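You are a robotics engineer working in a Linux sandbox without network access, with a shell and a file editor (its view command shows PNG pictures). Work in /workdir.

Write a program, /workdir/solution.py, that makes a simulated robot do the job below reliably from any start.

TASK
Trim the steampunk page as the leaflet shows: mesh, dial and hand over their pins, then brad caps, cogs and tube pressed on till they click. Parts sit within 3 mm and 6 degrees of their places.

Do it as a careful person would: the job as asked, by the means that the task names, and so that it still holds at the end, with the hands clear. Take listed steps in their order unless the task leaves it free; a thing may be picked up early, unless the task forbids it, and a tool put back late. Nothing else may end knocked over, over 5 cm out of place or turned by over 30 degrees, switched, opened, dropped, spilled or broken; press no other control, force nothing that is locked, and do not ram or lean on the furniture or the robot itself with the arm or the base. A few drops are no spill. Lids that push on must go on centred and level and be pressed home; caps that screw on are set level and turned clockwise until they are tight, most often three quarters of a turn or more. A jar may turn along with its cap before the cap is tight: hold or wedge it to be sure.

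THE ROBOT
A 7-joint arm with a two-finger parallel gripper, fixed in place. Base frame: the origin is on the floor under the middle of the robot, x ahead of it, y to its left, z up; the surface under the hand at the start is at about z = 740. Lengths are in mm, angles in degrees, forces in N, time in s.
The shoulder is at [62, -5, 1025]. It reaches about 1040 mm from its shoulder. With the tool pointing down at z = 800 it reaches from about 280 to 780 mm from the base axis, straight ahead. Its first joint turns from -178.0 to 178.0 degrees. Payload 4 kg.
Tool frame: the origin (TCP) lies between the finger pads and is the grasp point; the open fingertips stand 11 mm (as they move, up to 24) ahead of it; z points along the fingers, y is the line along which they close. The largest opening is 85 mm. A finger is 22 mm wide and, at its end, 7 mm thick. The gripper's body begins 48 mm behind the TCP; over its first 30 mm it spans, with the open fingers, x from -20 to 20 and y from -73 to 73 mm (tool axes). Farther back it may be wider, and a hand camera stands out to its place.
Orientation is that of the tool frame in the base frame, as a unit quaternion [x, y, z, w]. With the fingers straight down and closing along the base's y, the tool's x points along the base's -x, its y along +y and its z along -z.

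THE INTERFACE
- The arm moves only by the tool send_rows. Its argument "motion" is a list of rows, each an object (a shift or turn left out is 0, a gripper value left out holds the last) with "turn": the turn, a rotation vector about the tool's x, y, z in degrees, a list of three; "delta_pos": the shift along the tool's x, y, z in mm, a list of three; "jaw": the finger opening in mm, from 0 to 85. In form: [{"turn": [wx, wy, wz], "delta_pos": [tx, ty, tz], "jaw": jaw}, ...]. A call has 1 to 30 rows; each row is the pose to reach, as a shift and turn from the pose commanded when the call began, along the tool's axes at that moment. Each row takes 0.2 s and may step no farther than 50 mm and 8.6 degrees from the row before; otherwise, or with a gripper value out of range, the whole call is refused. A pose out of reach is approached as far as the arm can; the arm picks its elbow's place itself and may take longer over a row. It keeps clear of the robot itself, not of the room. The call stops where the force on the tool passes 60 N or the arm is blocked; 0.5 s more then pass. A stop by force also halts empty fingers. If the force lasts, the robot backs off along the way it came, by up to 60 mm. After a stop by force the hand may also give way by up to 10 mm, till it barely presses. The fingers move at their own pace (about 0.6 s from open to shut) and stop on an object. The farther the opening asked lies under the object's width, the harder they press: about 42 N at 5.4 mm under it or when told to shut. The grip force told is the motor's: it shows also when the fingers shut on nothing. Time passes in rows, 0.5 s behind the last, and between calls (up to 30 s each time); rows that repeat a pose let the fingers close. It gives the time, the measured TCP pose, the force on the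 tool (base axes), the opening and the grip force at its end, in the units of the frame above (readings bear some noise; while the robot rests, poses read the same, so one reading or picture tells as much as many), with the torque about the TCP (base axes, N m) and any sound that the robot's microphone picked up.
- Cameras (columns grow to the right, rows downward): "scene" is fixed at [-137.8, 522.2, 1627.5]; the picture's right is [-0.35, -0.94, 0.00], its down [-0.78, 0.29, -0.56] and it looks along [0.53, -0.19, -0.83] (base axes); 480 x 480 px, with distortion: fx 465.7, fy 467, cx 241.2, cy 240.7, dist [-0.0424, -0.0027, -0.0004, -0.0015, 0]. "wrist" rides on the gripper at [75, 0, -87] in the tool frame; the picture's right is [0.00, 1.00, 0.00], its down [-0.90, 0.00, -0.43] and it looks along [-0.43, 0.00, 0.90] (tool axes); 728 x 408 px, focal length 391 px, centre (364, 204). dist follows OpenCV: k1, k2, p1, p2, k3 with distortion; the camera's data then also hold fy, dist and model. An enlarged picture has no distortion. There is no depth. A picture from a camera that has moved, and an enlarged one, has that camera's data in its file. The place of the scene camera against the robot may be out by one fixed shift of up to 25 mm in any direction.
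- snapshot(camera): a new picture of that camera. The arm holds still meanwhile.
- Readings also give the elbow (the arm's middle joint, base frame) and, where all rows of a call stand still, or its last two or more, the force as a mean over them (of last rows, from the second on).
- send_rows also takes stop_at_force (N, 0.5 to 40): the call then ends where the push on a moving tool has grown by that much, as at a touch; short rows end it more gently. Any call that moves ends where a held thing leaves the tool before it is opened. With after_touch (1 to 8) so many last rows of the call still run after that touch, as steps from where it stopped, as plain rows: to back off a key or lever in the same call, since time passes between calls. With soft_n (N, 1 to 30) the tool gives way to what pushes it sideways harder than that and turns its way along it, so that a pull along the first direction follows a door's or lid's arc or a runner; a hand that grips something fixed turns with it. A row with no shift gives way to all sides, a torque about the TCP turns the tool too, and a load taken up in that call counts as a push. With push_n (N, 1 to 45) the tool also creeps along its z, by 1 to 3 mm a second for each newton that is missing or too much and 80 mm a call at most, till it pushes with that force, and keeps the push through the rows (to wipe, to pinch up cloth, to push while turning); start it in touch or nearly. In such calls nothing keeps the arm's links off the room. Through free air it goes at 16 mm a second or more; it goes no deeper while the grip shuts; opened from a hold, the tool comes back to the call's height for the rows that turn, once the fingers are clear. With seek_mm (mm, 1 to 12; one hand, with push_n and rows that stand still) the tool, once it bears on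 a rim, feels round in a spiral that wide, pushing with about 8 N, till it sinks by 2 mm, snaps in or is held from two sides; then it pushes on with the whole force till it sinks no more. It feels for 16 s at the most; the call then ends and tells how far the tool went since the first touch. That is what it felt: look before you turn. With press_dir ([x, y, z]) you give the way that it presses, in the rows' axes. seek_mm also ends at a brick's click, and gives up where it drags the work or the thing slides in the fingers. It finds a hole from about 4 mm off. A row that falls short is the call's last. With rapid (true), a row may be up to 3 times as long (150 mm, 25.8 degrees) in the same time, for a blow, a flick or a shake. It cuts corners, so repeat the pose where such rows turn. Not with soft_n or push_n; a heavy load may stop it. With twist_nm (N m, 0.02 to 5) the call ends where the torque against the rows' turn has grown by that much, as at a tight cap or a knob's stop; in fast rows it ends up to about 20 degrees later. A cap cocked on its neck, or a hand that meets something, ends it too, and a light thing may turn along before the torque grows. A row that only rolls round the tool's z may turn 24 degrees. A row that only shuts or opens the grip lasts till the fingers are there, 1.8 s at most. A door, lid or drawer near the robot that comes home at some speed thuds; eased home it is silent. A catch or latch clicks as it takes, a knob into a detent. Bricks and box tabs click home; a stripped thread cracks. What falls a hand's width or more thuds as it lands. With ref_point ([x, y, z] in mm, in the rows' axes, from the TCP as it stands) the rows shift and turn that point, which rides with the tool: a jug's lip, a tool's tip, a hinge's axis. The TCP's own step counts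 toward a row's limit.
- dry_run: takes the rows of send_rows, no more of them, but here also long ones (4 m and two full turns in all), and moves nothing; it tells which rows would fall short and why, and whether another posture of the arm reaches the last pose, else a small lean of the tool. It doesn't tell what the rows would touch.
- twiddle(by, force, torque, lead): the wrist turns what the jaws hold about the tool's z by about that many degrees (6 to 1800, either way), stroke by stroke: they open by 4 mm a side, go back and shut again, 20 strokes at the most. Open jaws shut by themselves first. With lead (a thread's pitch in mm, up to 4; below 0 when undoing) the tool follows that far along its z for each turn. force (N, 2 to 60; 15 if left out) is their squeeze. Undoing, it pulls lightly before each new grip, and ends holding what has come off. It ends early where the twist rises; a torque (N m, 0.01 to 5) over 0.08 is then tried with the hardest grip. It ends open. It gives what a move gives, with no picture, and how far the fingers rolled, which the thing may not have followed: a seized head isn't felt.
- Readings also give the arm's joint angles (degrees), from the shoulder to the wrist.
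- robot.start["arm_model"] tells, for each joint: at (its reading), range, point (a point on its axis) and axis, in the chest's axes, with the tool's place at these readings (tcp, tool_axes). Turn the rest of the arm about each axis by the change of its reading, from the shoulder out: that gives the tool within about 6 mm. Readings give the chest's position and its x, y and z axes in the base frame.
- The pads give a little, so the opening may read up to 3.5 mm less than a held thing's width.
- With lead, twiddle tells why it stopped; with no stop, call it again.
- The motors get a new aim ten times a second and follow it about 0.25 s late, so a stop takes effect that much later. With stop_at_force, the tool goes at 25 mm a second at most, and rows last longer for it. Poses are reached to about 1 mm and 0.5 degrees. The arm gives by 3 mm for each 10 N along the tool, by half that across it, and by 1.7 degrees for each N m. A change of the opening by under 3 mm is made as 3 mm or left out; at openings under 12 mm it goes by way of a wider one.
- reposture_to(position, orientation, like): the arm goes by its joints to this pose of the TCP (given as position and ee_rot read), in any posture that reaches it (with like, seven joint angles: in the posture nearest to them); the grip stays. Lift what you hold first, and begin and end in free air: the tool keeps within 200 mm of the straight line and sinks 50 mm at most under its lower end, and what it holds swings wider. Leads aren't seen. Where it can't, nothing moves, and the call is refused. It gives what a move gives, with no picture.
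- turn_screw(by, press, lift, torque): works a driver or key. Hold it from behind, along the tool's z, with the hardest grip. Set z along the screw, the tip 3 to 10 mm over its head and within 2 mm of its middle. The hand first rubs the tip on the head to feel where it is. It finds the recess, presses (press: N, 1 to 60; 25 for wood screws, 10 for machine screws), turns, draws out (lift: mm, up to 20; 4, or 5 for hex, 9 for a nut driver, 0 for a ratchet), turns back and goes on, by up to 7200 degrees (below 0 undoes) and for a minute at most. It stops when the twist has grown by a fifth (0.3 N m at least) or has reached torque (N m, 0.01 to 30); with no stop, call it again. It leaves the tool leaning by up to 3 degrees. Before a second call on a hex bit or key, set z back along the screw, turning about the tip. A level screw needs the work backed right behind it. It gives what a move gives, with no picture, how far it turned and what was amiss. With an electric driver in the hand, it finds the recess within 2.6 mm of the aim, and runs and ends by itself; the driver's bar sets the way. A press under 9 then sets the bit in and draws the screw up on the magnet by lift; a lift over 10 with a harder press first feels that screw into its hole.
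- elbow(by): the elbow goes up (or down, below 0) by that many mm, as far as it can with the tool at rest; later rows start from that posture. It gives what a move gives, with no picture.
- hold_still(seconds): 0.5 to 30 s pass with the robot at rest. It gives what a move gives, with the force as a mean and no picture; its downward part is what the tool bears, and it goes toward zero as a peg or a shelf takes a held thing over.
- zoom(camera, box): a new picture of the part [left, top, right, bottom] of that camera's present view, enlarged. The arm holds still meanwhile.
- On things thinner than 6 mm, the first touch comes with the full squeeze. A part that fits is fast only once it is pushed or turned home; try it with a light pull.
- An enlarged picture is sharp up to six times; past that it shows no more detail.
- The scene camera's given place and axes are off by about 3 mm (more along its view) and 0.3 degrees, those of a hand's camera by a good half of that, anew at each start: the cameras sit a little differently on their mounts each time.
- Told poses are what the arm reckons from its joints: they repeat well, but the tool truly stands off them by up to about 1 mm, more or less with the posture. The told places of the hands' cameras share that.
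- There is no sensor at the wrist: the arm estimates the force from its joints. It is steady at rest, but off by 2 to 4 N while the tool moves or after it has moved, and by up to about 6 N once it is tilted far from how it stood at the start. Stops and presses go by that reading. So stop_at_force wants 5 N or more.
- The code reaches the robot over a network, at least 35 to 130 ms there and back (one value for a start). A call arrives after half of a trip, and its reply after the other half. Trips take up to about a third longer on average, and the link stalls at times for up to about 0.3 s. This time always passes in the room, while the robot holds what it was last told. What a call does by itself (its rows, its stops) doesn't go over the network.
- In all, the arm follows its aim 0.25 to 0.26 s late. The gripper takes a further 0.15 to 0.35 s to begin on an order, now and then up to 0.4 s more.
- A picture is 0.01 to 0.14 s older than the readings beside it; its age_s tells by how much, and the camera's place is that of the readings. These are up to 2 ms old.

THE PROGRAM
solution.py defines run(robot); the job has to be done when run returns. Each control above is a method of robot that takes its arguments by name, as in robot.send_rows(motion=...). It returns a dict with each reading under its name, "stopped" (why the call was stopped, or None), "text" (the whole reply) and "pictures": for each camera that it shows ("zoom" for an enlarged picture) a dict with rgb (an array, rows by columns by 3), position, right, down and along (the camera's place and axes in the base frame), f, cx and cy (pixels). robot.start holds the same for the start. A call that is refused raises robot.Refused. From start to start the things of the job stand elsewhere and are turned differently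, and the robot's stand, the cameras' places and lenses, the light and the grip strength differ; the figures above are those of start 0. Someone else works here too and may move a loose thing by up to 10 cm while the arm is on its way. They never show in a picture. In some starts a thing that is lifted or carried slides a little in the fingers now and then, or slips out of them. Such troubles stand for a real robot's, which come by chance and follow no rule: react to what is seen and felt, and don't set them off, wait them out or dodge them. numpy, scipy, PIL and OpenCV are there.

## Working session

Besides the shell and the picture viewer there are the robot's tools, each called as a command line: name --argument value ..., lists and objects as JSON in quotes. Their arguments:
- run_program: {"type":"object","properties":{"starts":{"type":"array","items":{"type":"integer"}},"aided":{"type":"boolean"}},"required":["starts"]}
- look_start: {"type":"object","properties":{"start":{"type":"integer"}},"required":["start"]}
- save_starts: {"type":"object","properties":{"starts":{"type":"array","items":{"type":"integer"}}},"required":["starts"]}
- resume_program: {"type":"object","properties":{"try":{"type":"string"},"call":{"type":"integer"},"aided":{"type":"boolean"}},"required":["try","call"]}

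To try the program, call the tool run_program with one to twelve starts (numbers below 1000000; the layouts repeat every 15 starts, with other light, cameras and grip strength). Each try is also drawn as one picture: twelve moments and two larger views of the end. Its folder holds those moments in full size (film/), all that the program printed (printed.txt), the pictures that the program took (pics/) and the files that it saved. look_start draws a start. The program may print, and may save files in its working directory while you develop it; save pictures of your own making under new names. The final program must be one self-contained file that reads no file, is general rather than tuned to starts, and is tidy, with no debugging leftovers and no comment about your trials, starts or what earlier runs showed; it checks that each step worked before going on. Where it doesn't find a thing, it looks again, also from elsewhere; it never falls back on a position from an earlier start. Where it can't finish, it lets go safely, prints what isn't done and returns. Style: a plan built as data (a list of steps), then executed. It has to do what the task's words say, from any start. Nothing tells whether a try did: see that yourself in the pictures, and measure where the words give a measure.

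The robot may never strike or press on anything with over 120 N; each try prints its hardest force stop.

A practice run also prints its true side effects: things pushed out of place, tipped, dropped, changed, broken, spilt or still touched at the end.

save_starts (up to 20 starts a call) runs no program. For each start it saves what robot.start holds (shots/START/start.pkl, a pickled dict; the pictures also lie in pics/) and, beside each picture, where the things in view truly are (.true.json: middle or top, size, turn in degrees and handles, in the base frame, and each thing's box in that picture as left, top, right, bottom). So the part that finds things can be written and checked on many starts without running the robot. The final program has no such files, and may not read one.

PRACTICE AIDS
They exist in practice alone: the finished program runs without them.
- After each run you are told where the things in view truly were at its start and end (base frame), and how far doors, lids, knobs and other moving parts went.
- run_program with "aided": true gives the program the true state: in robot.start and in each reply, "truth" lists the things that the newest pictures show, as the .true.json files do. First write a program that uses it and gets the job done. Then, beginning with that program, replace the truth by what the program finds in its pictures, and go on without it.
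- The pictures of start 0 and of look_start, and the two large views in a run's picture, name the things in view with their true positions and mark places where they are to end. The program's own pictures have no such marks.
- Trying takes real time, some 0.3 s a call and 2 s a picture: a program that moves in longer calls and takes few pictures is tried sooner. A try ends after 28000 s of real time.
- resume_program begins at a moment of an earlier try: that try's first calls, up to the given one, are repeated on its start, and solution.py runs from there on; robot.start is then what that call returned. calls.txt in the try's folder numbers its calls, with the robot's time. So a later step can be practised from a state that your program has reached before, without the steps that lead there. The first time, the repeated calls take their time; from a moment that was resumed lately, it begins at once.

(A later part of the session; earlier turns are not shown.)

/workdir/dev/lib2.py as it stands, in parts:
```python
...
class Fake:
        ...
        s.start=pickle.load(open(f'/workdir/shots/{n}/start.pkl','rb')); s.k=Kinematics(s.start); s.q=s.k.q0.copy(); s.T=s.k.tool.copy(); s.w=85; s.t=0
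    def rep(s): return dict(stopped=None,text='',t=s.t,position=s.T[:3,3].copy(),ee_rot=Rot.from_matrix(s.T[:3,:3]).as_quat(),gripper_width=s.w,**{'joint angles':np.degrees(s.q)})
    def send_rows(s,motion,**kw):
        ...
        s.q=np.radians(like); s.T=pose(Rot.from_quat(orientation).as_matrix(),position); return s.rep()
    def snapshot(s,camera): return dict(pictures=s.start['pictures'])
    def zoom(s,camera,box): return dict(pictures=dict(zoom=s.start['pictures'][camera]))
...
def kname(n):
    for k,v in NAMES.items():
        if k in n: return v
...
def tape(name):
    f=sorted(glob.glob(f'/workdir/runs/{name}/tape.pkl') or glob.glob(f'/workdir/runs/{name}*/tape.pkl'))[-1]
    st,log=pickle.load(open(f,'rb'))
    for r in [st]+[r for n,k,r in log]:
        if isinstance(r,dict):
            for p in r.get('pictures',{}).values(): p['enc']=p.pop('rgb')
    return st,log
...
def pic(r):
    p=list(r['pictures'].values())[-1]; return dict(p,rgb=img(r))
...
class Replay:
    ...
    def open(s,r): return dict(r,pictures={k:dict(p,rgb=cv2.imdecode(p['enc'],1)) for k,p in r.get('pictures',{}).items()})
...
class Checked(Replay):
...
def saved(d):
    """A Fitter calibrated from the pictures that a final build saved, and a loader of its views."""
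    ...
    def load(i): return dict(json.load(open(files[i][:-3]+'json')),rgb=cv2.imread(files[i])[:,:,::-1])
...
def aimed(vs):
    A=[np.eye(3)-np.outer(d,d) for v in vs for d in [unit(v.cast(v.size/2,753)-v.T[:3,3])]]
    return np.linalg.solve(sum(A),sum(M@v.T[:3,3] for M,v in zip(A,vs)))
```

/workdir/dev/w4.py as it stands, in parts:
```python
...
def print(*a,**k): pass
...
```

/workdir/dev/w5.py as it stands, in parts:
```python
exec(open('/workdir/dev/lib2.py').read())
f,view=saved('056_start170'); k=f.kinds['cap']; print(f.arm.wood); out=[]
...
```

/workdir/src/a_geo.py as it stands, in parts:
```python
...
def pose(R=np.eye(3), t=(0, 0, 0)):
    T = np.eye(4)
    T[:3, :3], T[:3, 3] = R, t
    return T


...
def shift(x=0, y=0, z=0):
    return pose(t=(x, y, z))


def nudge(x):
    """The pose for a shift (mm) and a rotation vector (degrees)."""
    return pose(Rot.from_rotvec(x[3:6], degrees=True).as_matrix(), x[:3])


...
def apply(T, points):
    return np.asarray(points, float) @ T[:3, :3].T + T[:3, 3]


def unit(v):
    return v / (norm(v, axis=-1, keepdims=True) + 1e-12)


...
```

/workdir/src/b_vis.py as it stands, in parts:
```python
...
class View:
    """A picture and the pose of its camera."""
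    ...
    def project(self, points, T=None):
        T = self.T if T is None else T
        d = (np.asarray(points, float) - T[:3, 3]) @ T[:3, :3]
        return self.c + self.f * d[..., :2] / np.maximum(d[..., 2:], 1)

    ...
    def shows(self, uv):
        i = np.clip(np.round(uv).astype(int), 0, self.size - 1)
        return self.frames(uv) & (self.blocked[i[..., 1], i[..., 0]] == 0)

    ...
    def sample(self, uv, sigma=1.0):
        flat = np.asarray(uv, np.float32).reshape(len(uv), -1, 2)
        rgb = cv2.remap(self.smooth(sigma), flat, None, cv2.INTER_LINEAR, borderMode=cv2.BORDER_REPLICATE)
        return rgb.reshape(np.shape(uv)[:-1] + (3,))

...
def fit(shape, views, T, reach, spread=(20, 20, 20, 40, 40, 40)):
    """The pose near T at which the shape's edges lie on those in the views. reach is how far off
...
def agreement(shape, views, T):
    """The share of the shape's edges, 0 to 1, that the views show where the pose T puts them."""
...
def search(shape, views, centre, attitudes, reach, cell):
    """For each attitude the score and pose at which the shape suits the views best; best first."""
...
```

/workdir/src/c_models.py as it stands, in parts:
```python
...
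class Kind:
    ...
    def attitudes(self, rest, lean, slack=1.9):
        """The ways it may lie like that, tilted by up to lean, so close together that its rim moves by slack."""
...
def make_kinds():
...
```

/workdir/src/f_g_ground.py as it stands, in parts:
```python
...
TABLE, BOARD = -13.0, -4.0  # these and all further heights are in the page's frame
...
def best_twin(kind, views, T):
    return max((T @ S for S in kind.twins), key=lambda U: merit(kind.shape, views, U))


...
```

View /tmp/w5.png

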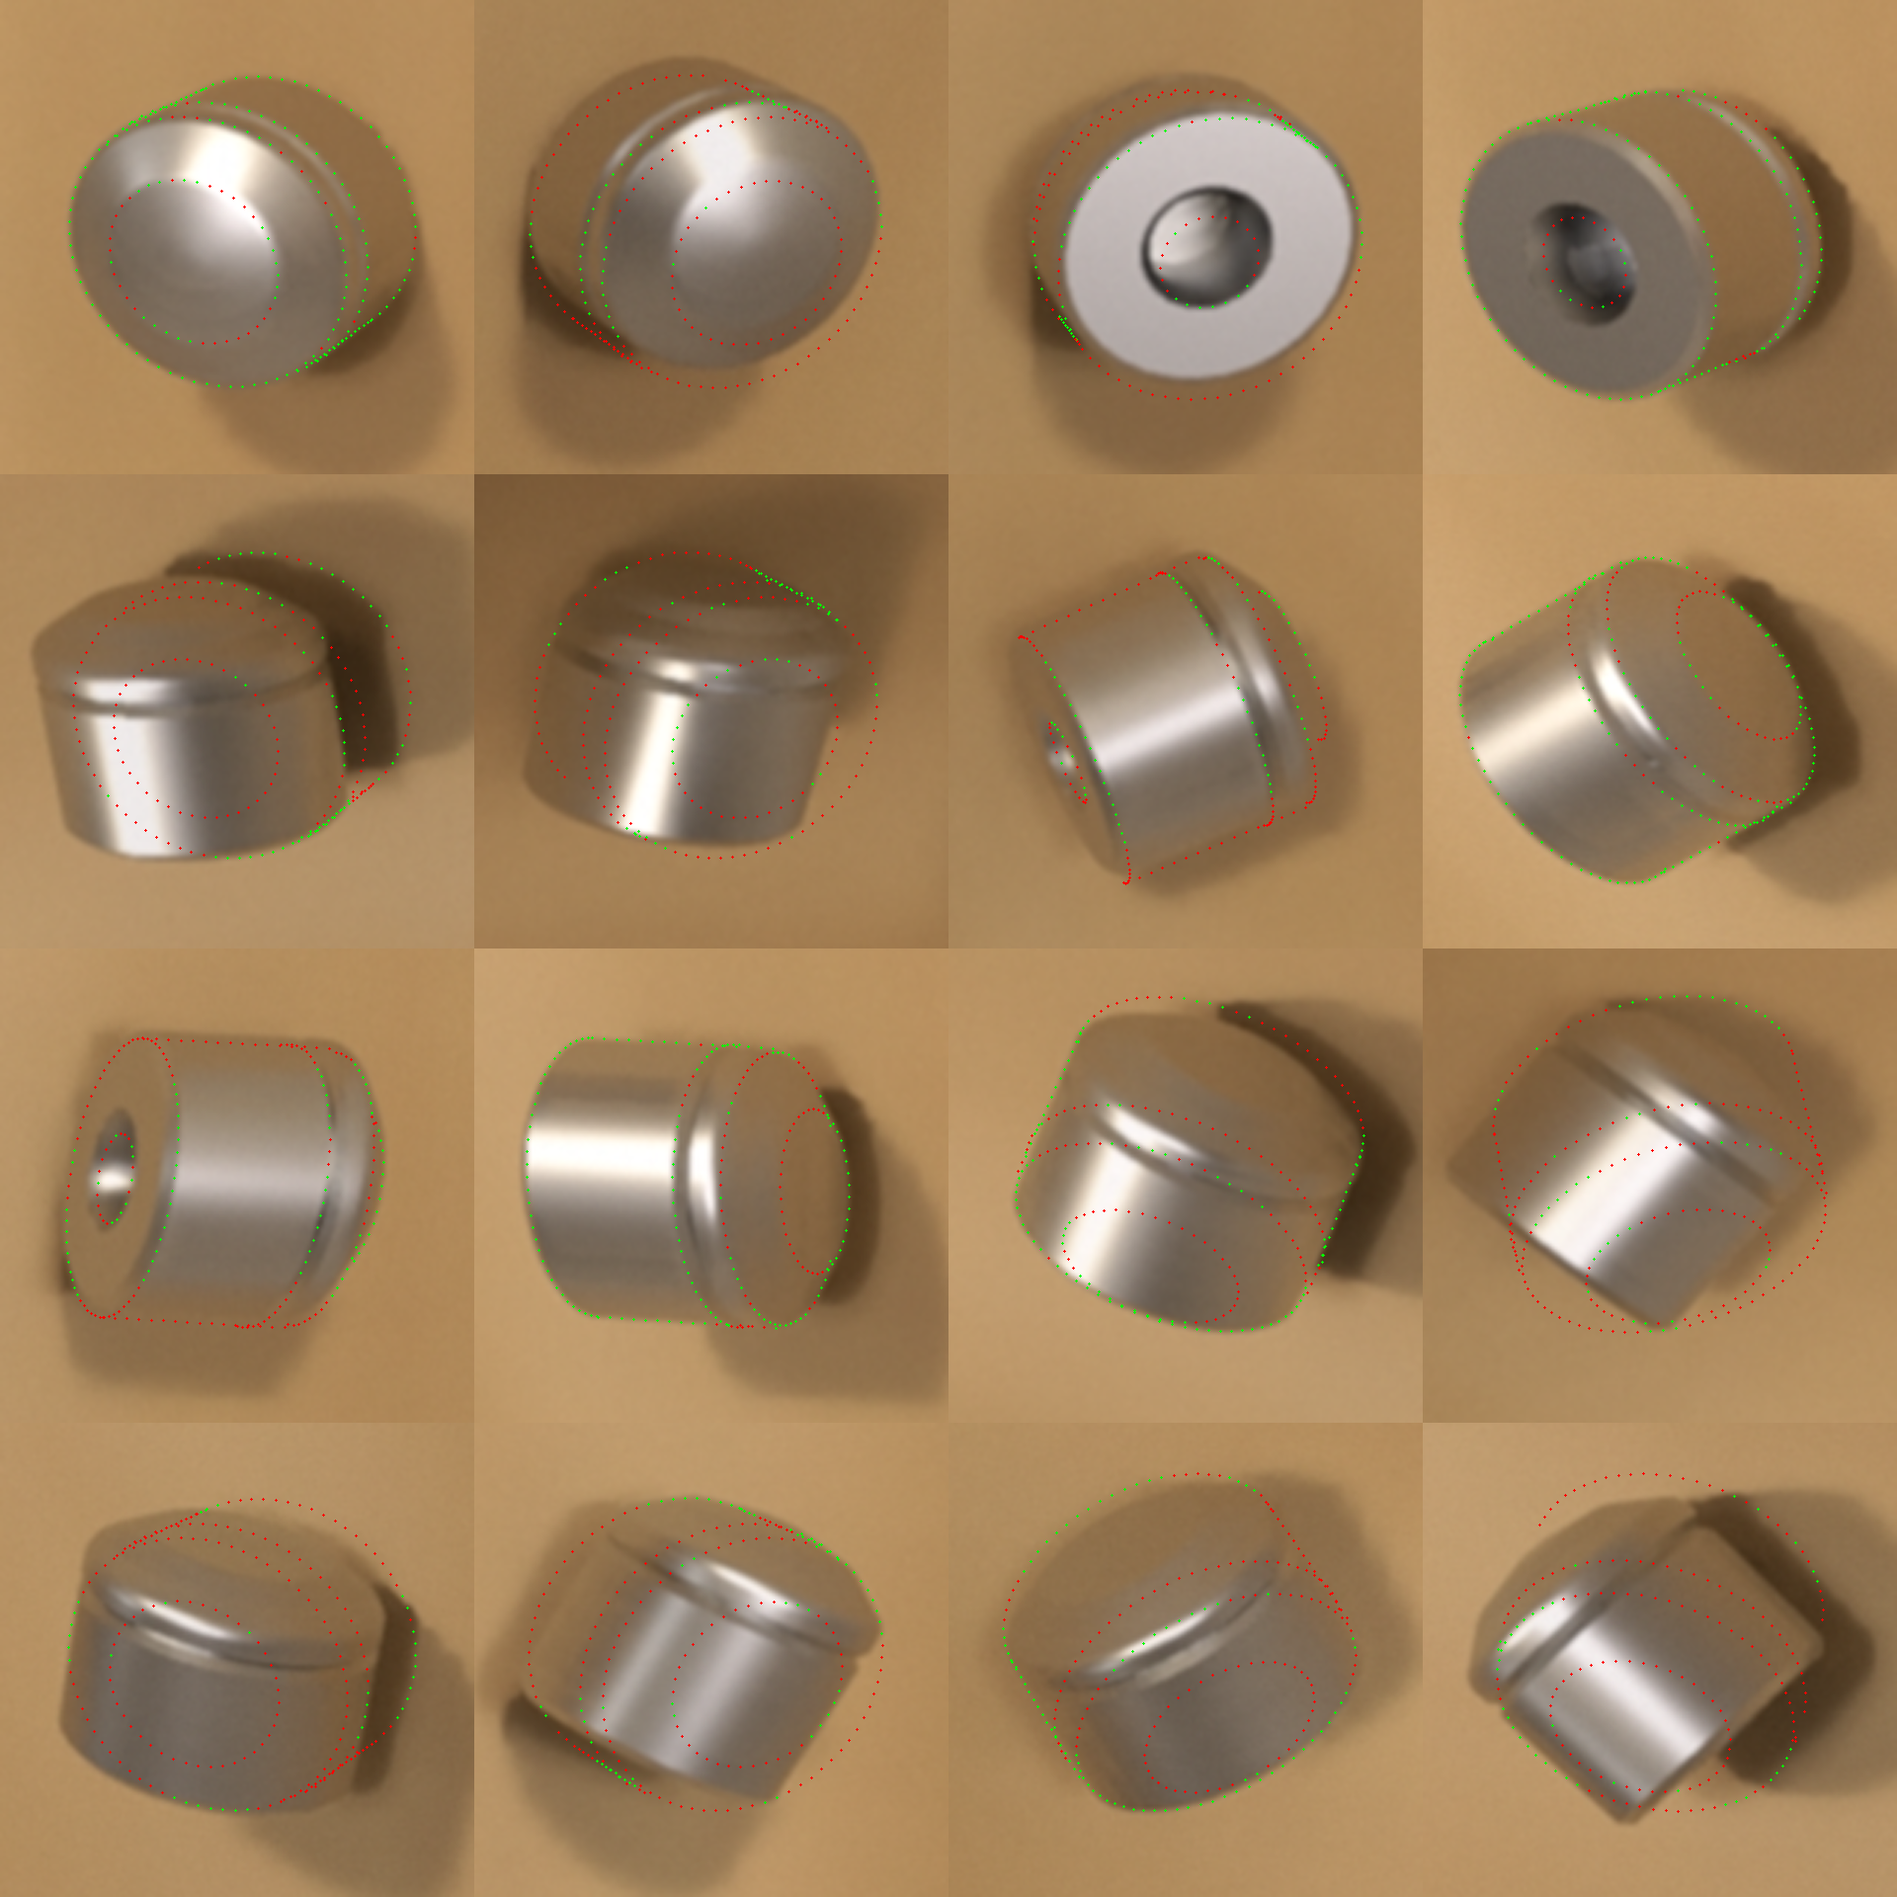

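```bash
cd /workdir && df -h /workdir | tail -1; ls runs/*/tape.pkl | sed 's#runs/##; s#/tape.pkl##' | tr '\n' ' '; cat > dev/mkset.py <<'E'
exec(open('/workdir/dev/lib2.py').read())
import re
os.makedirs('/workdir/dev/set',exist_ok=True)
for path in sorted(glob.glob('/workdir/runs/0[345]*/tape.pkl')):
    name=path.split('/')[-2]
    m=re.search(r'calibrated \[(.*?)\] \[(.*?)\] \[(.*?)\]',open(path.replace('tape.pkl','log.txt')).read()) if os.path.exists(path.replace('tape.pkl','log.txt')) else None
    if not m: continue
    x,p,e=[np.array(g.split(),float) for g in m.groups()]
    mount,page=nudge(x),pose(Rot.from_euler('xyz',e,degrees=True).as_matrix(),p)
    st,log=tape(name); zs=[i for i,(n,k,r) in enumerate(log) if n=='zoom' and isinstance(r,dict)]
    if len(zs)<8 or not log[zs[0]][2].get('truth'): continue
    views=[View(pic(log[i][2]),mount) for i in zs[:5]]
    bare=apply(page,[(x,y,BOARD) for x in np.r_[-300:-110:10,120:310:10] for y in range(-140,141,10)])
    wood=np.median(np.vstack([v.sample(v.project(bare))[v.shows(v.project(bare))] for v in views]),0)
    out=[]; P=lambda i:log[i][2]['pictures']['zoom']
    for a,b in zip(zs,zs[1:]):
        d=norm(np.subtract(P(a)['position'],P(b)['position']))
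        if not(140<d<152 and np.dot(P(a)['along'],P(b)['along'])>0.999 and np.dot(P(a)['right'],P(b)['right'])>0.999 and P(a)['position'][2]<1000): continue
        vs=[View(pic(log[i][2]),mount,wood) for i in (a,b)]; c=aimed(vs)
        L=[t for t in log[b][2].get('truth') or [] if kname(t['name']) and 'board' not in t['name']]
        if not L: continue
        t=min(L,key=lambda t:norm(t['centre']-c))
        if norm(t['centre']-c)<14: out.append(dict(run=name,i=a,pics=[P(a),P(b)],mount=mount,page=page,wood=wood,aim=c,kind=kname(t['name']),truth=t))
    pickle.dump(out,open(f'/workdir/dev/set/{name}.pkl','wb'))
    print(name,len(out),[(o['kind'],o['truth'].get('tilt')) for o in out if o['kind']=='cap' and (o['truth'].get('tilt') or 0)>45].__len__(),end='; ',flush=True)
E
OMP_NUM_THREADS=1 timeout 570 python dev/mkset.py
```

```text
/dev/vda        252G   14G   68G  17% /
012_start0 013_start0 013_start1 013_start2 014_start1 014_start11 014_start13 014_start5 015_start11 015_start5 016_start34 016_start36 016_start39 016_start42 018_start34 018_start36 019_start30 019_start32 019_start33 019_start37 020_start38 020_start40 020_start44 020_start54 021_start46 021_start49 021_start50 021_start51 021_start56 021_start57 026_start45 026_start52 026_start55 026_start57 028_start52 029_start52 030_start52 031_start52 032_start47 032_start48 032_start52 032_start55 033_start52 034_start47 034_start52 034_start55 035_start41 035_start43 035_start52 036_start43 036_start52 036_start55 037_start43 037_start48 037_start52 039_start102 043_start102 044_start102 045_start102 046_start102 048_start46 048_start50 048_start54 048_start57 050_start125 051_start1 051_start125 051_start20 051_start35 051_start5 051_start50 052_start12 052_start14 052_start20 052_start3 052_start35 052_start5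 052_start50 052_start9 054_start144 055_start125 055_start144 055_start148 055_start9 032_start47 0 0; 032_start48 0 0; 032_start52 0 0; 032_start55 0 0; 034_start47 0 0; 034_start52 0 0; 034_start55 0 0; 035_start41 0 0; 035_start43 0 0; 035_start52 0 0; 036_start43 16 0; 036_start52 0 0; 036_start55 16 0; 037_start43 0 0; 037_start48 0 0; 037_start52 0 0; 039_start102 12 0; 048_start46 22 2; 048_start50 32 3; 048_start54 32 2; 048_start57 19 3; 050_start125 2 0; 051_start1 8 0; 051_start125 11 0; 051_start20 22 0; 051_start35 15 0; 051_start5 14 0; 051_start50 10 0; 052_start12 7 0; 052_start14 15 0; 052_start20 12 0; 052_start3 6 0; 052_start35 13 0; 052_start5 15 0; 052_start50 10 0; 052_start9 7 0; 054_start144 14 0; 055_start125 17 0; 055_start144 19 0; 055_start148 17 0; 055_start9 20 0; 
```

```bash
cd /workdir && cat >> dev/lib2.py <<'E'
def samples(kinds=None,pat='*'):
    for p in sorted(glob.glob(f'/workdir/dev/set/{pat}.pkl')):
        for o in pickle.load(open(p,'rb')):
            if kinds is None or o['kind'] in kinds:
                o['views']=[View(dict(q,rgb=cv2.imdecode(q['enc'],1)),o['mount'],o['wood']) for q in o['pics']]
                yield o
E
cat > dev/w6.py <<'E'
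exec(open('/workdir/dev/lib2.py').read())
K=make_kinds(); last=None
def mismatch(k,vs,T):
    c=apply(T,k.shape.middle); n=unit(np.cross(vs[0].T[:3,3]-c,vs[1].T[:3,3]-c)); n*=np.sign(n@vs[0].T[:3,1])
    best=[]
    for v in vs:
        U=max((fit(k.shape,[v],shift(*d*n)@T,1.0,spread=(1,1,1,.3,.3,.3)) for d in (-.7,0,.7)),key=lambda U:agreement(k.shape,[v],U))
        best.append((n@(apply(U,k.shape.middle)-c),agreement(k.shape,[v],U)))
    side=np.sign((vs[0].T[:3,3]-vs[1].T[:3,3])@vs[0].T[:3,0])
    return side*(best[0][0]-best[1][0]),np.mean([b[1] for b in best])
for o in samples(('cap','small cog','middle cog','large cog'),sys.argv[1]):
    if (o['truth'].get('tilt') or 0)>5: continue
    k=K[o['kind']]; vs=o['views']
    T=search(k.shape,vs,o['aim'],k.attitudes(k.rest,0),10,.7)[0][1]; T=fit(k.shape,vs,best_twin(k,vs,fit(k.shape,vs,T,1.6)),1.0)
    e,a=mismatch(k,vs,T)
    if o['run']!=last: print('\n'+o['run'],end=' '); last=o['run']
    print('%s %.2f(%.2f>%.2f)'%(o['kind'][0],e,agreement(k.shape,vs,T),a),end=' ')
if len(sys.argv)>2:
    f,view=saved('056_start170'); k=K['cap']; print('\n170',end=' ')
    for a,b in ((183,185),(216,218),(292,294),(296,298),(339,341)):
        vs=[view(a),view(b)]; T=fit(k.shape,vs,search(k.shape,vs,aimed(vs),k.attitudes(k.rest,0),10,.7)[0][1],1.6); e,g=mismatch(k,vs,T)
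        print('%.2f(%.2f>%.2f)'%(e,agreement(k.shape,vs,T),g),end=' ')
E
export OMP_NUM_THREADS=1; (python dev/w6.py '0[34]*' > /tmp/a.txt & python dev/w6.py '05*' x > /tmp/b.txt; wait); cat /tmp/a.txt /tmp/b.txt
```

```text
036_start43 c -0.13(0.84>0.85) c -0.09(0.87>0.89) c 0.12(0.82>0.83) c 0.23(0.83>0.83) c -0.15(0.86>0.86) c 0.12(0.81>0.82) m 0.57(0.61>0.78) s 0.13(0.68>0.66) 
036_start55 c -0.29(0.81>0.83) c -0.38(0.75>0.81) c -0.52(0.71>0.82) c -0.14(0.87>0.87) c -0.31(0.75>0.84) c -0.43(0.73>0.82) l 0.02(0.84>0.85) l -0.10(0.82>0.82) m -0.36(0.77>0.87) m -0.16(0.85>0.86) s -0.17(0.74>0.74) s -0.17(0.75>0.73) 
039_start102 c -0.05(0.88>0.89) c -0.16(0.86>0.87) c -0.06(0.84>0.84) m 0.41(0.69>0.81) s 0.33(0.60>0.69) 
048_start46 c 0.31(0.76>0.87) c 0.24(0.85>0.88) c -0.03(0.87>0.87) c 0.19(0.85>0.88) c 0.20(0.84>0.87) l 0.16(0.83>0.83) m 0.05(0.87>0.86) m 0.15(0.87>0.87) s 0.11(0.74>0.73) 
048_start50 c -0.01(0.81>0.81) c -0.13(0.84>0.84) c -0.11(0.84>0.85) c -0.13(0.84>0.84) c 0.08(0.85>0.86) l -0.14(0.82>0.82) l -0.01(0.78>0.78) s -0.06(0.69>0.66) 
048_start54 c -0.10(0.82>0.82) c -0.14(0.84>0.84) c -0.04(0.80>0.82) c 0.14(0.83>0.84) c 0.51(0.44>0.43) c 1.78(0.34>0.44) c -0.09(0.85>0.85) c 0.85(0.46>0.50) c 1.83(0.35>0.44) c 0.15(0.79>0.81) l 0.18(0.79>0.81) l -0.14(0.79>0.79) m -0.21(0.82>0.83) m 0.21(0.79>0.80) s -0.27(0.68>0.68) s -0.11(0.71>0.71) 
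048_start57 c 0.13(0.87>0.88) c -0.11(0.89>0.88) c -0.14(0.88>0.88) c 0.20(0.78>0.84) m 0.17(0.79>0.79) m 0.02(0.81>0.80) s 0.39(0.58>0.66) 
054_start144 c 0.17(0.79>0.81) c 0.30(0.75>0.81) c 0.01(0.80>0.80) l 0.41(0.60>0.79) m 0.04(0.79>0.80) m 0.36(0.76>0.82) s 0.22(0.68>0.67) 
055_start125 c 0.26(0.78>0.83) c 0.39(0.63>0.80) c 1.11(0.41>0.69) c 1.03(0.56>0.64) c 0.05(0.87>0.87) l -0.07(0.80>0.80) c 1.21(0.42>0.53) c 1.06(0.54>0.56) c 1.51(0.40>0.62) c 0.09(0.31>0.55) 
055_start144 c -0.13(0.79>0.79) c 0.25(0.80>0.81) c 1.77(0.42>0.67) c 1.15(0.40>0.48) c 0.09(0.77>0.79) l 0.18(0.78>0.79) c 0.10(0.56>0.55) c 0.86(0.56>0.61) m -0.16(0.78>0.78) c 1.45(0.46>0.56) c 1.51(0.35>0.52) 
055_start148 c 0.08(0.86>0.88) c -0.12(0.83>0.84) c 1.29(0.53>0.64) c 1.33(0.42>0.62) c 0.79(0.37>0.39) c 0.85(0.55>0.56) c 0.12(0.84>0.86) c 0.83(0.52>0.57) c 1.44(0.39>0.55) m 0.32(0.79>0.83) m 0.10(0.86>0.87) c 0.95(0.54>0.58) c 1.38(0.40>0.55) s -0.03(0.70>0.70) 
055_start9 c -0.45(0.66>0.81) c -0.08(0.83>0.83) c 0.02(0.53>0.52) c 0.96(0.45>0.55) c 2.00(0.46>0.51) c 1.92(0.32>0.50) c -0.18(0.80>0.82) l -0.05(0.81>0.81) c 1.47(0.43>0.62) c 1.03(0.61>0.72) m 0.00(0.83>0.85) c -0.05(0.87>0.86) c -0.26(0.85>0.89) calibrated [ 0.53  1.43  0.89  0.26  0.07 -0.12] [377.85 483.64 753.43] [ -0.05   0.02 -44.87] 0.47 [2115, 2202, 1740, 1788, 2045]

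170 0.64(0.58>0.71) 0.90(0.52>0.80) 0.75(0.55>0.72) 0.21(0.73>0.80) 0.64(0.58>0.80) 
```

```bash
cd /workdir; ls; cmp solution.py final_v5.py && echo same; wc -l src/*.py solution.py; ls runs | tail -5
```

```text
__pycache__
build.py
dev
final_v1.py
final_v2.py
final_v3.py
final_v4.py
final_v5.py
pics
runs
shots
solution.py
src
src_bak_013
src_bak_015
src_bak_020
src_bak_031
src_bak_044
src_bak_047
src_bak_050
start0
same
   134 src/a_geo.py
   294 src/b_vis.py
   200 src/c_models.py
    75 src/d_kin.py
   126 src/e_arm.py
   250 src/f_g_ground.py
   122 src/f_h_grip.py
   249 src/g_job.py
   367 src/h_fit.py
  1792 solution.py
  3609 total
056_start166
056_start167
056_start168
056_start169
056_start170
```

```bash
cd /workdir; cat src/b_vis.py
```

```text
# ---------------------------------------------------------------- seeing

class Shape:
    """A rigid thing as the edges that a camera may see and the space that it fills."""
    CELL = 0.25

    def __init__(self, step):
        self.step = step
        self.marks = np.zeros((0, 7))
        self.barrels, self.slabs, self.cells = [], [], None
        self.middle, self.sketches = np.zeros(3), {}
        self.colour, self.spots = None, None

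    def line(self, outline, z, shade=0):
        """An edge at the height z; shade is 1 where its inside is darker, -1 where lighter."""
        p = np.vstack([outline, outline[:1]])
        arc = np.r_[0, np.cumsum(norm(np.diff(p, axis=0), axis=1))]
        n = max(1, round(arc[-1] / self.step))
        s = (np.arange(n) + .5) * arc[-1] / n
        before, here, after = (np.c_[np.interp(s + d, arc, p[:, 0]), np.interp(s + d, arc, p[:, 1]), np.full(n, z)]
                               for d in (-.25, 0, .25))
        straight = norm(after - before, axis=1) > 0.48
        self.marks = np.vstack([self.marks, np.c_[here, unit(after - before), np.full(n, shade)][straight]])
        return self

    def plate(self, outlines, z0, z1):
        """A flat piece: its outer outline, then those of its holes."""
        for o in outlines:
            self.line(o, z0).line(o, z1)
        self.slabs.append((outlines, z0, z1))
        return self

    def lathe(self, profile, rings=(), bore=0.0):
        """A round piece from (radius, height) pairs; rings are the pairs that show as edges."""
        for (r0, z0), (r1, z1) in zip(profile, profile[1:]):
            if r0 == r1:
                self.barrels.append((r0, z0, z1))
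            cuts = np.linspace(0, 1, 2 if r0 == r1 else 6)
            for a, b in zip(cuts, cuts[1:]):
                rim = circle(min(r0 + (r1 - r0) * a, r0 + (r1 - r0) * b))
                self.slabs.append(([rim] + ([circle(bore)] if bore else []), z0 + (z1 - z0) * a, z0 + (z1 - z0) * b))
        for r, z in rings:
            self.line(circle(r), z)
        return self

    def fill(self):
        corners = np.vstack([at_height(o[0], z) for o, z0, z1 in self.slabs for z in (z0, z1)])
        self.low, self.high = corners.min(0), corners.max(0)
        self.middle = (self.low + self.high) / 2
        self.radius = norm(corners - self.middle, axis=1).max()
        self.origin = self.low - 2 * self.CELL
        nx, ny, nz = np.ceil((self.high - self.origin) / self.CELL).astype(int) + 3
        self.cells = np.zeros((nz, ny, nx), bool)
        heights = self.origin[2] + np.arange(nz) * self.CELL
        for outlines, z0, z1 in self.slabs:
            mask = np.zeros((ny, nx), np.uint8)
            polygons = [np.round((o - self.origin[:2]) / self.CELL * 16).astype(np.int32) for o in outlines]
            cv2.fillPoly(mask, polygons, 1, shift=4)
            self.cells[(heights >= z0 - 1e-6) & (heights <= z1 + 1e-6)] |= mask > 0
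        self.cells = ndimage.binary_erosion(self.cells)
        return self

    def paint(self, colour, z0, z1, radius=99.0):
        """Names the colour that the thing has between two heights."""
        p = np.random.default_rng(0).uniform(self.low, self.high, (20000, 3))
        p = p[self.inside(p) & (p[:, 2] > z0) & (p[:, 2] < z1) & (norm(p[:, :2], axis=1) < radius)]
        along = np.linspace(p[:, 0].min(), p[:, 0].max(), 44)[2:-2]
        self.colour, self.spots = colour, p[np.abs(p[:, :1] - along).argmin(0)]
        return self

    def inside(self, p):
        i = np.clip(np.round((p - self.origin) / self.CELL).astype(int), 0, np.array(self.cells.shape[::-1]) - 1)
        return self.cells[i[..., 2], i[..., 1], i[..., 0]]

    def edges(self, eye):
        """The edge marks (point, direction, shade) that show from the eye, in the thing's frame."""
        marks = [self.marks]
        for r, z0, z1 in self.barrels:
            if norm(eye[:2]) > 3 * r:
                for side in (-1, 1):
                    x, y = polar(r, bearing(eye) + side * math.degrees(math.acos(r / norm(eye[:2]))))
                    marks += [[x, y, z, 0, 0, 1, 0] for z in np.arange(z0 + self.step / 2, z1, self.step)]
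        marks = np.vstack(marks)
        if self.cells is not None:
            marks = marks[~self.inside(marks[:, None, :3] + unit(eye - marks[:, :3])[:, None] * SIGHT[:, None]).any(1)]
        return marks

    def sketch(self, eye):
        """A sample of the edge marks that show from about that direction."""
        key = tuple(np.round(4 * unit(eye - self.middle)))
        if key not in self.sketches:
            marks = self.edges(self.middle + 200 * unit(np.array(key)))
            self.sketches[key] = np.random.default_rng(0).permutation(marks)[:160].copy()
        return self.sketches[key]


SIGHT = np.r_[0.4:3:0.4, 3:20:1.0]  # steps along a line of sight
COLOUR = 0.3  # the weight of colour beside edges


class View:
    """A picture and the pose of its camera."""

    def __init__(self, pic, mount=np.eye(4), wood=(205, 160, 108)):
        self.rgb, self.wood = np.ascontiguousarray(pic['rgb']), np.asarray(wood, float)
        self.told = pose(Rot.from_matrix(np.array([pic['right'], pic['down'], pic['along']]).T).as_matrix(), pic['position'])
        self.T = self.told @ mount
        self.f = np.array([pic['f'], pic.get('fy', pic['f'])], float)
        self.c = np.array([pic['cx'], pic['cy']], float) - 0.5
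        self.size = np.array(self.rgb.shape[1::-1])
        if np.any(pic.get('dist', 0)):
            K = np.array([[self.f[0], 0, self.c[0]], [0, self.f[1], self.c[1]], [0, 0, 1]])
            self.rgb = cv2.undistort(self.rgb, K, np.array(pic['dist'], float))
        self.blocked = np.zeros(self.rgb.shape[:2], np.uint8)
        self.tool, self.gap = None, 0  # a held part shows between the fingers

    def project(self, points, T=None):
        T = self.T if T is None else T
        d = (np.asarray(points, float) - T[:3, 3]) @ T[:3, :3]
        return self.c + self.f * d[..., :2] / np.maximum(d[..., 2:], 1)

    def grid(self, T, xs, ys):
        """The pixels of a grid in the plane z = 0 of the frame T, a row for each of the ys."""
        return np.array([self.project(apply(T, np.c_[xs, np.full((len(xs), 2), (y, 0))])) for y in ys], np.float32)

    def cast(self, uv, z):
        """Where the pixels' rays meet the level z."""
        uv = np.asarray(uv, float)
        d = np.concatenate([(uv - self.c) / self.f, np.ones(uv.shape[:-1] + (1,))], -1) @ self.T[:3, :3].T
        return self.T[:3, 3] + d * (z - self.T[2, 3]) / np.minimum(d[..., 2:], -1e-3)

    def scale(self, point):
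        """Pixels per mm at the point."""
        return self.f[0] / max(1, (point - self.T[:3, 3]) @ self.T[:3, 2])

    def frames(self, uv):
        return ((uv > 2) & (uv < self.size - 3)).all(-1)

    def shows(self, uv):
        i = np.clip(np.round(uv).astype(int), 0, self.size - 1)
        return self.frames(uv) & (self.blocked[i[..., 1], i[..., 0]] == 0)

    def hide(self, points):
        """Leaves out the patch of the picture that the points span."""
        cv2.fillConvexPoly(self.blocked, cv2.convexHull(np.round(self.project(points)).astype(np.int32)), 1)

    @functools.lru_cache(maxsize=6)
    def smooth(self, sigma):
        return cv2.GaussianBlur(self.rgb.astype(np.float32), (0, 0), sigma)

    def sample(self, uv, sigma=1.0):
        flat = np.asarray(uv, np.float32).reshape(len(uv), -1, 2)
        rgb = cv2.remap(self.smooth(sigma), flat, None, cv2.INTER_LINEAR, borderMode=cv2.BORDER_REPLICATE)
        return rgb.reshape(np.shape(uv)[:-1] + (3,))

    def tint(self, rgb, name):
        """How surely, 0 to 1, these colours are of the named sort; the board's wood is the reference."""
        r, g, b = np.moveaxis(np.log(rgb / self.wood + 0.08), -1, 0)
        return np.clip({'red': 4 * (r + b - 2 * g - 0.25), 'teal': 4 * (g - r - 0.35), 'grey': 7 * (b - r - 0.16),
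                        'tan': 8 * (0.3 - b + r), 'dark': np.maximum(7 * (b - r - 0.16), -4 * (r + 0.8))}[name], 0, 1)

    def outline(self, shape, T):
        """The shape's edge marks in view at the pose T, their pixels and their normals."""
        marks = shape.edges(apply(inv(T), self.T[:3, 3]))
        uv = self.project(apply(T, marks[:, :3]))
        along = unit(self.project(apply(T, marks[:, :3] + 0.1 * marks[:, 3:6])) - uv)
        ok = self.shows(uv)
        if self.tool is not None:
            ok |= self.frames(uv) & (np.abs(apply(inv(self.tool) @ T, marks[:, :3])[:, 1]) < self.gap / 2)
        return marks[ok], uv[ok], along[ok, ::-1] * (1, -1)

    def match(self, shape, T, reach):
        """For the shape's edge points the picture's edges within reach (pixels) and their weights."""
        marks, uv, normal = self.outline(shape, T)
        points = marks[:, :3]
        if not len(points):
            return points, uv, normal, np.zeros(0)
        step = max(0.5, reach / 10)
        s = np.arange(-round(reach / step) - 2, round(reach / step) + 3) * step
        side = normal[:, ::-1] * (1, -1)
        line = uv[:, None] + s[:, None] * normal[:, None]
        sigma = 0.8 if reach < 6 else 1.5
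        left, mid, right = (self.sample(line + k * sigma * side[:, None], sigma) for k in (-1, 0, 1))
        slope = ((left + mid + right)[:, 2:] - (left + mid + right)[:, :-2]) / (6 * step)
        across = norm(slope, axis=-1)
        along = norm(right - left, axis=-1)[:, 1:-1] / (2 * sigma)
        g, s = across[:, 1:-1], s[2:-2]
        peak = (g >= across[:, :-2]) & (g > across[:, 2:]) & (along[:, 1:-1] < 0.7 * g)
        peak &= slope[:, 1:-1].sum(-1) * marks[:, 6:] <= 0
        strength = g / (g + 4.0)
        k = np.argmax(peak * strength * np.exp(-0.7 * (s / reach) ** 2), 1)
        n = np.arange(len(k))
        a, b, c = across[n, k], across[n, k + 1], across[n, k + 2]
        found = s[k] + step * np.clip(0.5 * (a - c) / np.minimum(a - 2 * b + c, -1e-6), -1, 1)
        return points, uv + found[:, None] * normal, normal, peak[n, k] * strength[n, k] ** 2


def fit(shape, views, T, reach, spread=(20, 20, 20, 40, 40, 40)):
    """The pose near T at which the shape's edges lie on those in the views. reach is how far off
    T may be (mm); spread says how far (mm, degrees, in the thing's axes) it may differ from T."""
    prior, stiff = T, 1 / np.array(spread, float)
    for mm in [r for r in (6, 4, 2.5, 1.6, 1.0, 0.6) if r <= reach] + [0.4, 0.25]:
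        found = []
        for v in views:
            px = max(1.5, mm * v.scale(T[:3, 3]))
            found.append((v, px) + v.match(shape, T, px))
        for _ in range(3):
            H, b = np.diag(stiff ** 2), -stiff ** 2 * offset(prior, T)
            for v, px, points, target, normal, weight in found:
                if not len(points):
                    continue
                C = inv(v.T) @ T
                d = apply(C, points)
                miss = ((v.c + v.f * d[:, :2] / d[:, 2:] - target) * normal).sum(1)
                pull = normal * v.f / d[:, 2:]
                g = np.c_[pull, -(pull * d[:, :2]).sum(1) / d[:, 2]] @ C[:3, :3]
                J = np.c_[g, np.radians(np.cross(points, g))]
                w = weight / (1 + (miss / (0.35 * px)) ** 2) ** 2 / (0.7 * px) ** 2
                H, b = H + J.T @ (J * w[:, None]), b - J.T @ (w * miss)
            T = T @ nudge(np.linalg.solve(H, b))
    return T


def agreement(shape, views, T):
    """The share of the shape's edges, 0 to 1, that the views show where the pose T puts them."""
    total = count = 0
    for v in views:
        px = max(1.2, 0.25 * v.scale(T[:3, 3]))
        weight = v.match(shape, T, px)[-1]
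        total, count = total + np.minimum(1, 2 * weight).sum(), count + len(weight)
    return total / max(count, 0.15 * len(shape.marks))


class Chart:
    """A view redrawn from above round a point, as how clearly an edge of each direction shows."""
    BINS = 12

    def __init__(self, shape, view, centre, reach, cell):
        self.shape, self.eye, self.centre, self.cell = shape, view.T[:3, 3], centre, cell
        self.n, self.m = math.ceil(1.3 * shape.radius / cell), math.ceil(reach / cell)
        axis = np.arange(-2 * (self.n + self.m), 2 * (self.n + self.m) + 1) * cell / 2
        uv = view.grid(shift(*centre), axis, axis).swapaxes(0, 1)
        rgb = view.sample(uv, max(0.6, round(0.3 * cell * view.scale(centre), 1)))
        gx, gy = np.gradient(np.sqrt(rgb + 8), axis=(0, 1))
        xx, yy, xy = (gx * gx).sum(-1), (gy * gy).sum(-1), (gx * gy).sum(-1)
        weight = cv2.erode(view.shows(uv).astype(np.uint8), None) / (xx + yy + 0.015)
        a, b = (cv2.GaussianBlur(f * weight, (0, 0), 1.2)[::2, ::2] for f in (xx - yy, 2 * xy))
        layers = [-a * math.cos(t) - b * math.sin(t) for t in np.arange(self.BINS) * 2 * np.pi / self.BINS]
        if shape.colour:
            layers.append(view.tint(rgb[::2, ::2], shape.colour))
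        self.patches = np.lib.stride_tricks.sliding_window_view(np.float32(layers), (2 * self.m + 1,) * 2, axis=(1, 2))

    def flatten(self, p):
        return (self.eye + (p - self.eye) * (self.centre[2] - self.eye[2]) / (p[:, 2:] - self.eye[2]) - self.centre)[:, :2]

    def gather(self, layer, p):
        i = np.clip(np.round(p / self.cell).astype(int) + self.n, 0, 2 * self.n)
        return self.patches[layer, i[:, 0], i[:, 1]].sum(0) / len(p)

    def best(self, R):
        """The best score of the shape in this attitude, and where its middle then seems to be."""
        T = pose(R, self.centre - R @ self.shape.middle)
        marks = self.shape.sketch((self.eye - T[:3, 3]) @ R)
        p = self.flatten(apply(T, marks[:, :3]))
        d = self.flatten(apply(T, marks[:, :3] + marks[:, 3:6])) - p
        score = self.gather(np.round(np.arctan2(d[:, 1], d[:, 0]) / np.pi * self.BINS).astype(int) % self.BINS, p)
        if self.shape.colour:
            score += COLOUR * (self.gather(self.BINS, self.flatten(apply(T, self.shape.spots))) - 1)
        k = np.unravel_index(score.argmax(), score.shape)
        return score[k], self.centre + np.r_[np.array(k) - self.m, 0] * self.cell


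def search(shape, views, centre, attitudes, reach, cell):
    """For each attitude the score and pose at which the shape suits the views best; best first."""
    charts, found = [Chart(shape, v, centre, reach, cell) for v in views], []
    for R in attitudes:
        scores, spots = zip(*(c.best(R) for c in charts))
        middle, apart = spots[0], 0
        if len(charts) > 1:
            across = [np.eye(3) - np.outer(ray, ray) for ray in (unit(s - c.eye) for s, c in zip(spots, charts))]
            middle = np.linalg.solve(sum(across), sum(A @ s for A, s in zip(across, spots)))
            apart = norm(across[0] @ (middle - spots[0])) + max(0, abs(middle[2] - centre[2]) - 12)
        found.append((np.mean(scores) - 0.03 * apart, pose(R, middle - R @ shape.middle)))
    return sorted(found, key=lambda f: -f[0])


def merit(shape, views, T):
    """How well the views bear out the shape's edges and colour at the pose T."""
    if not shape.colour:
        return agreement(shape, views, T)
    tint = np.mean([v.tint(v.sample(v.project(apply(T, shape.spots))), shape.colour) for v in views])
    return agreement(shape, views, T) + COLOUR * (tint - 1)
```

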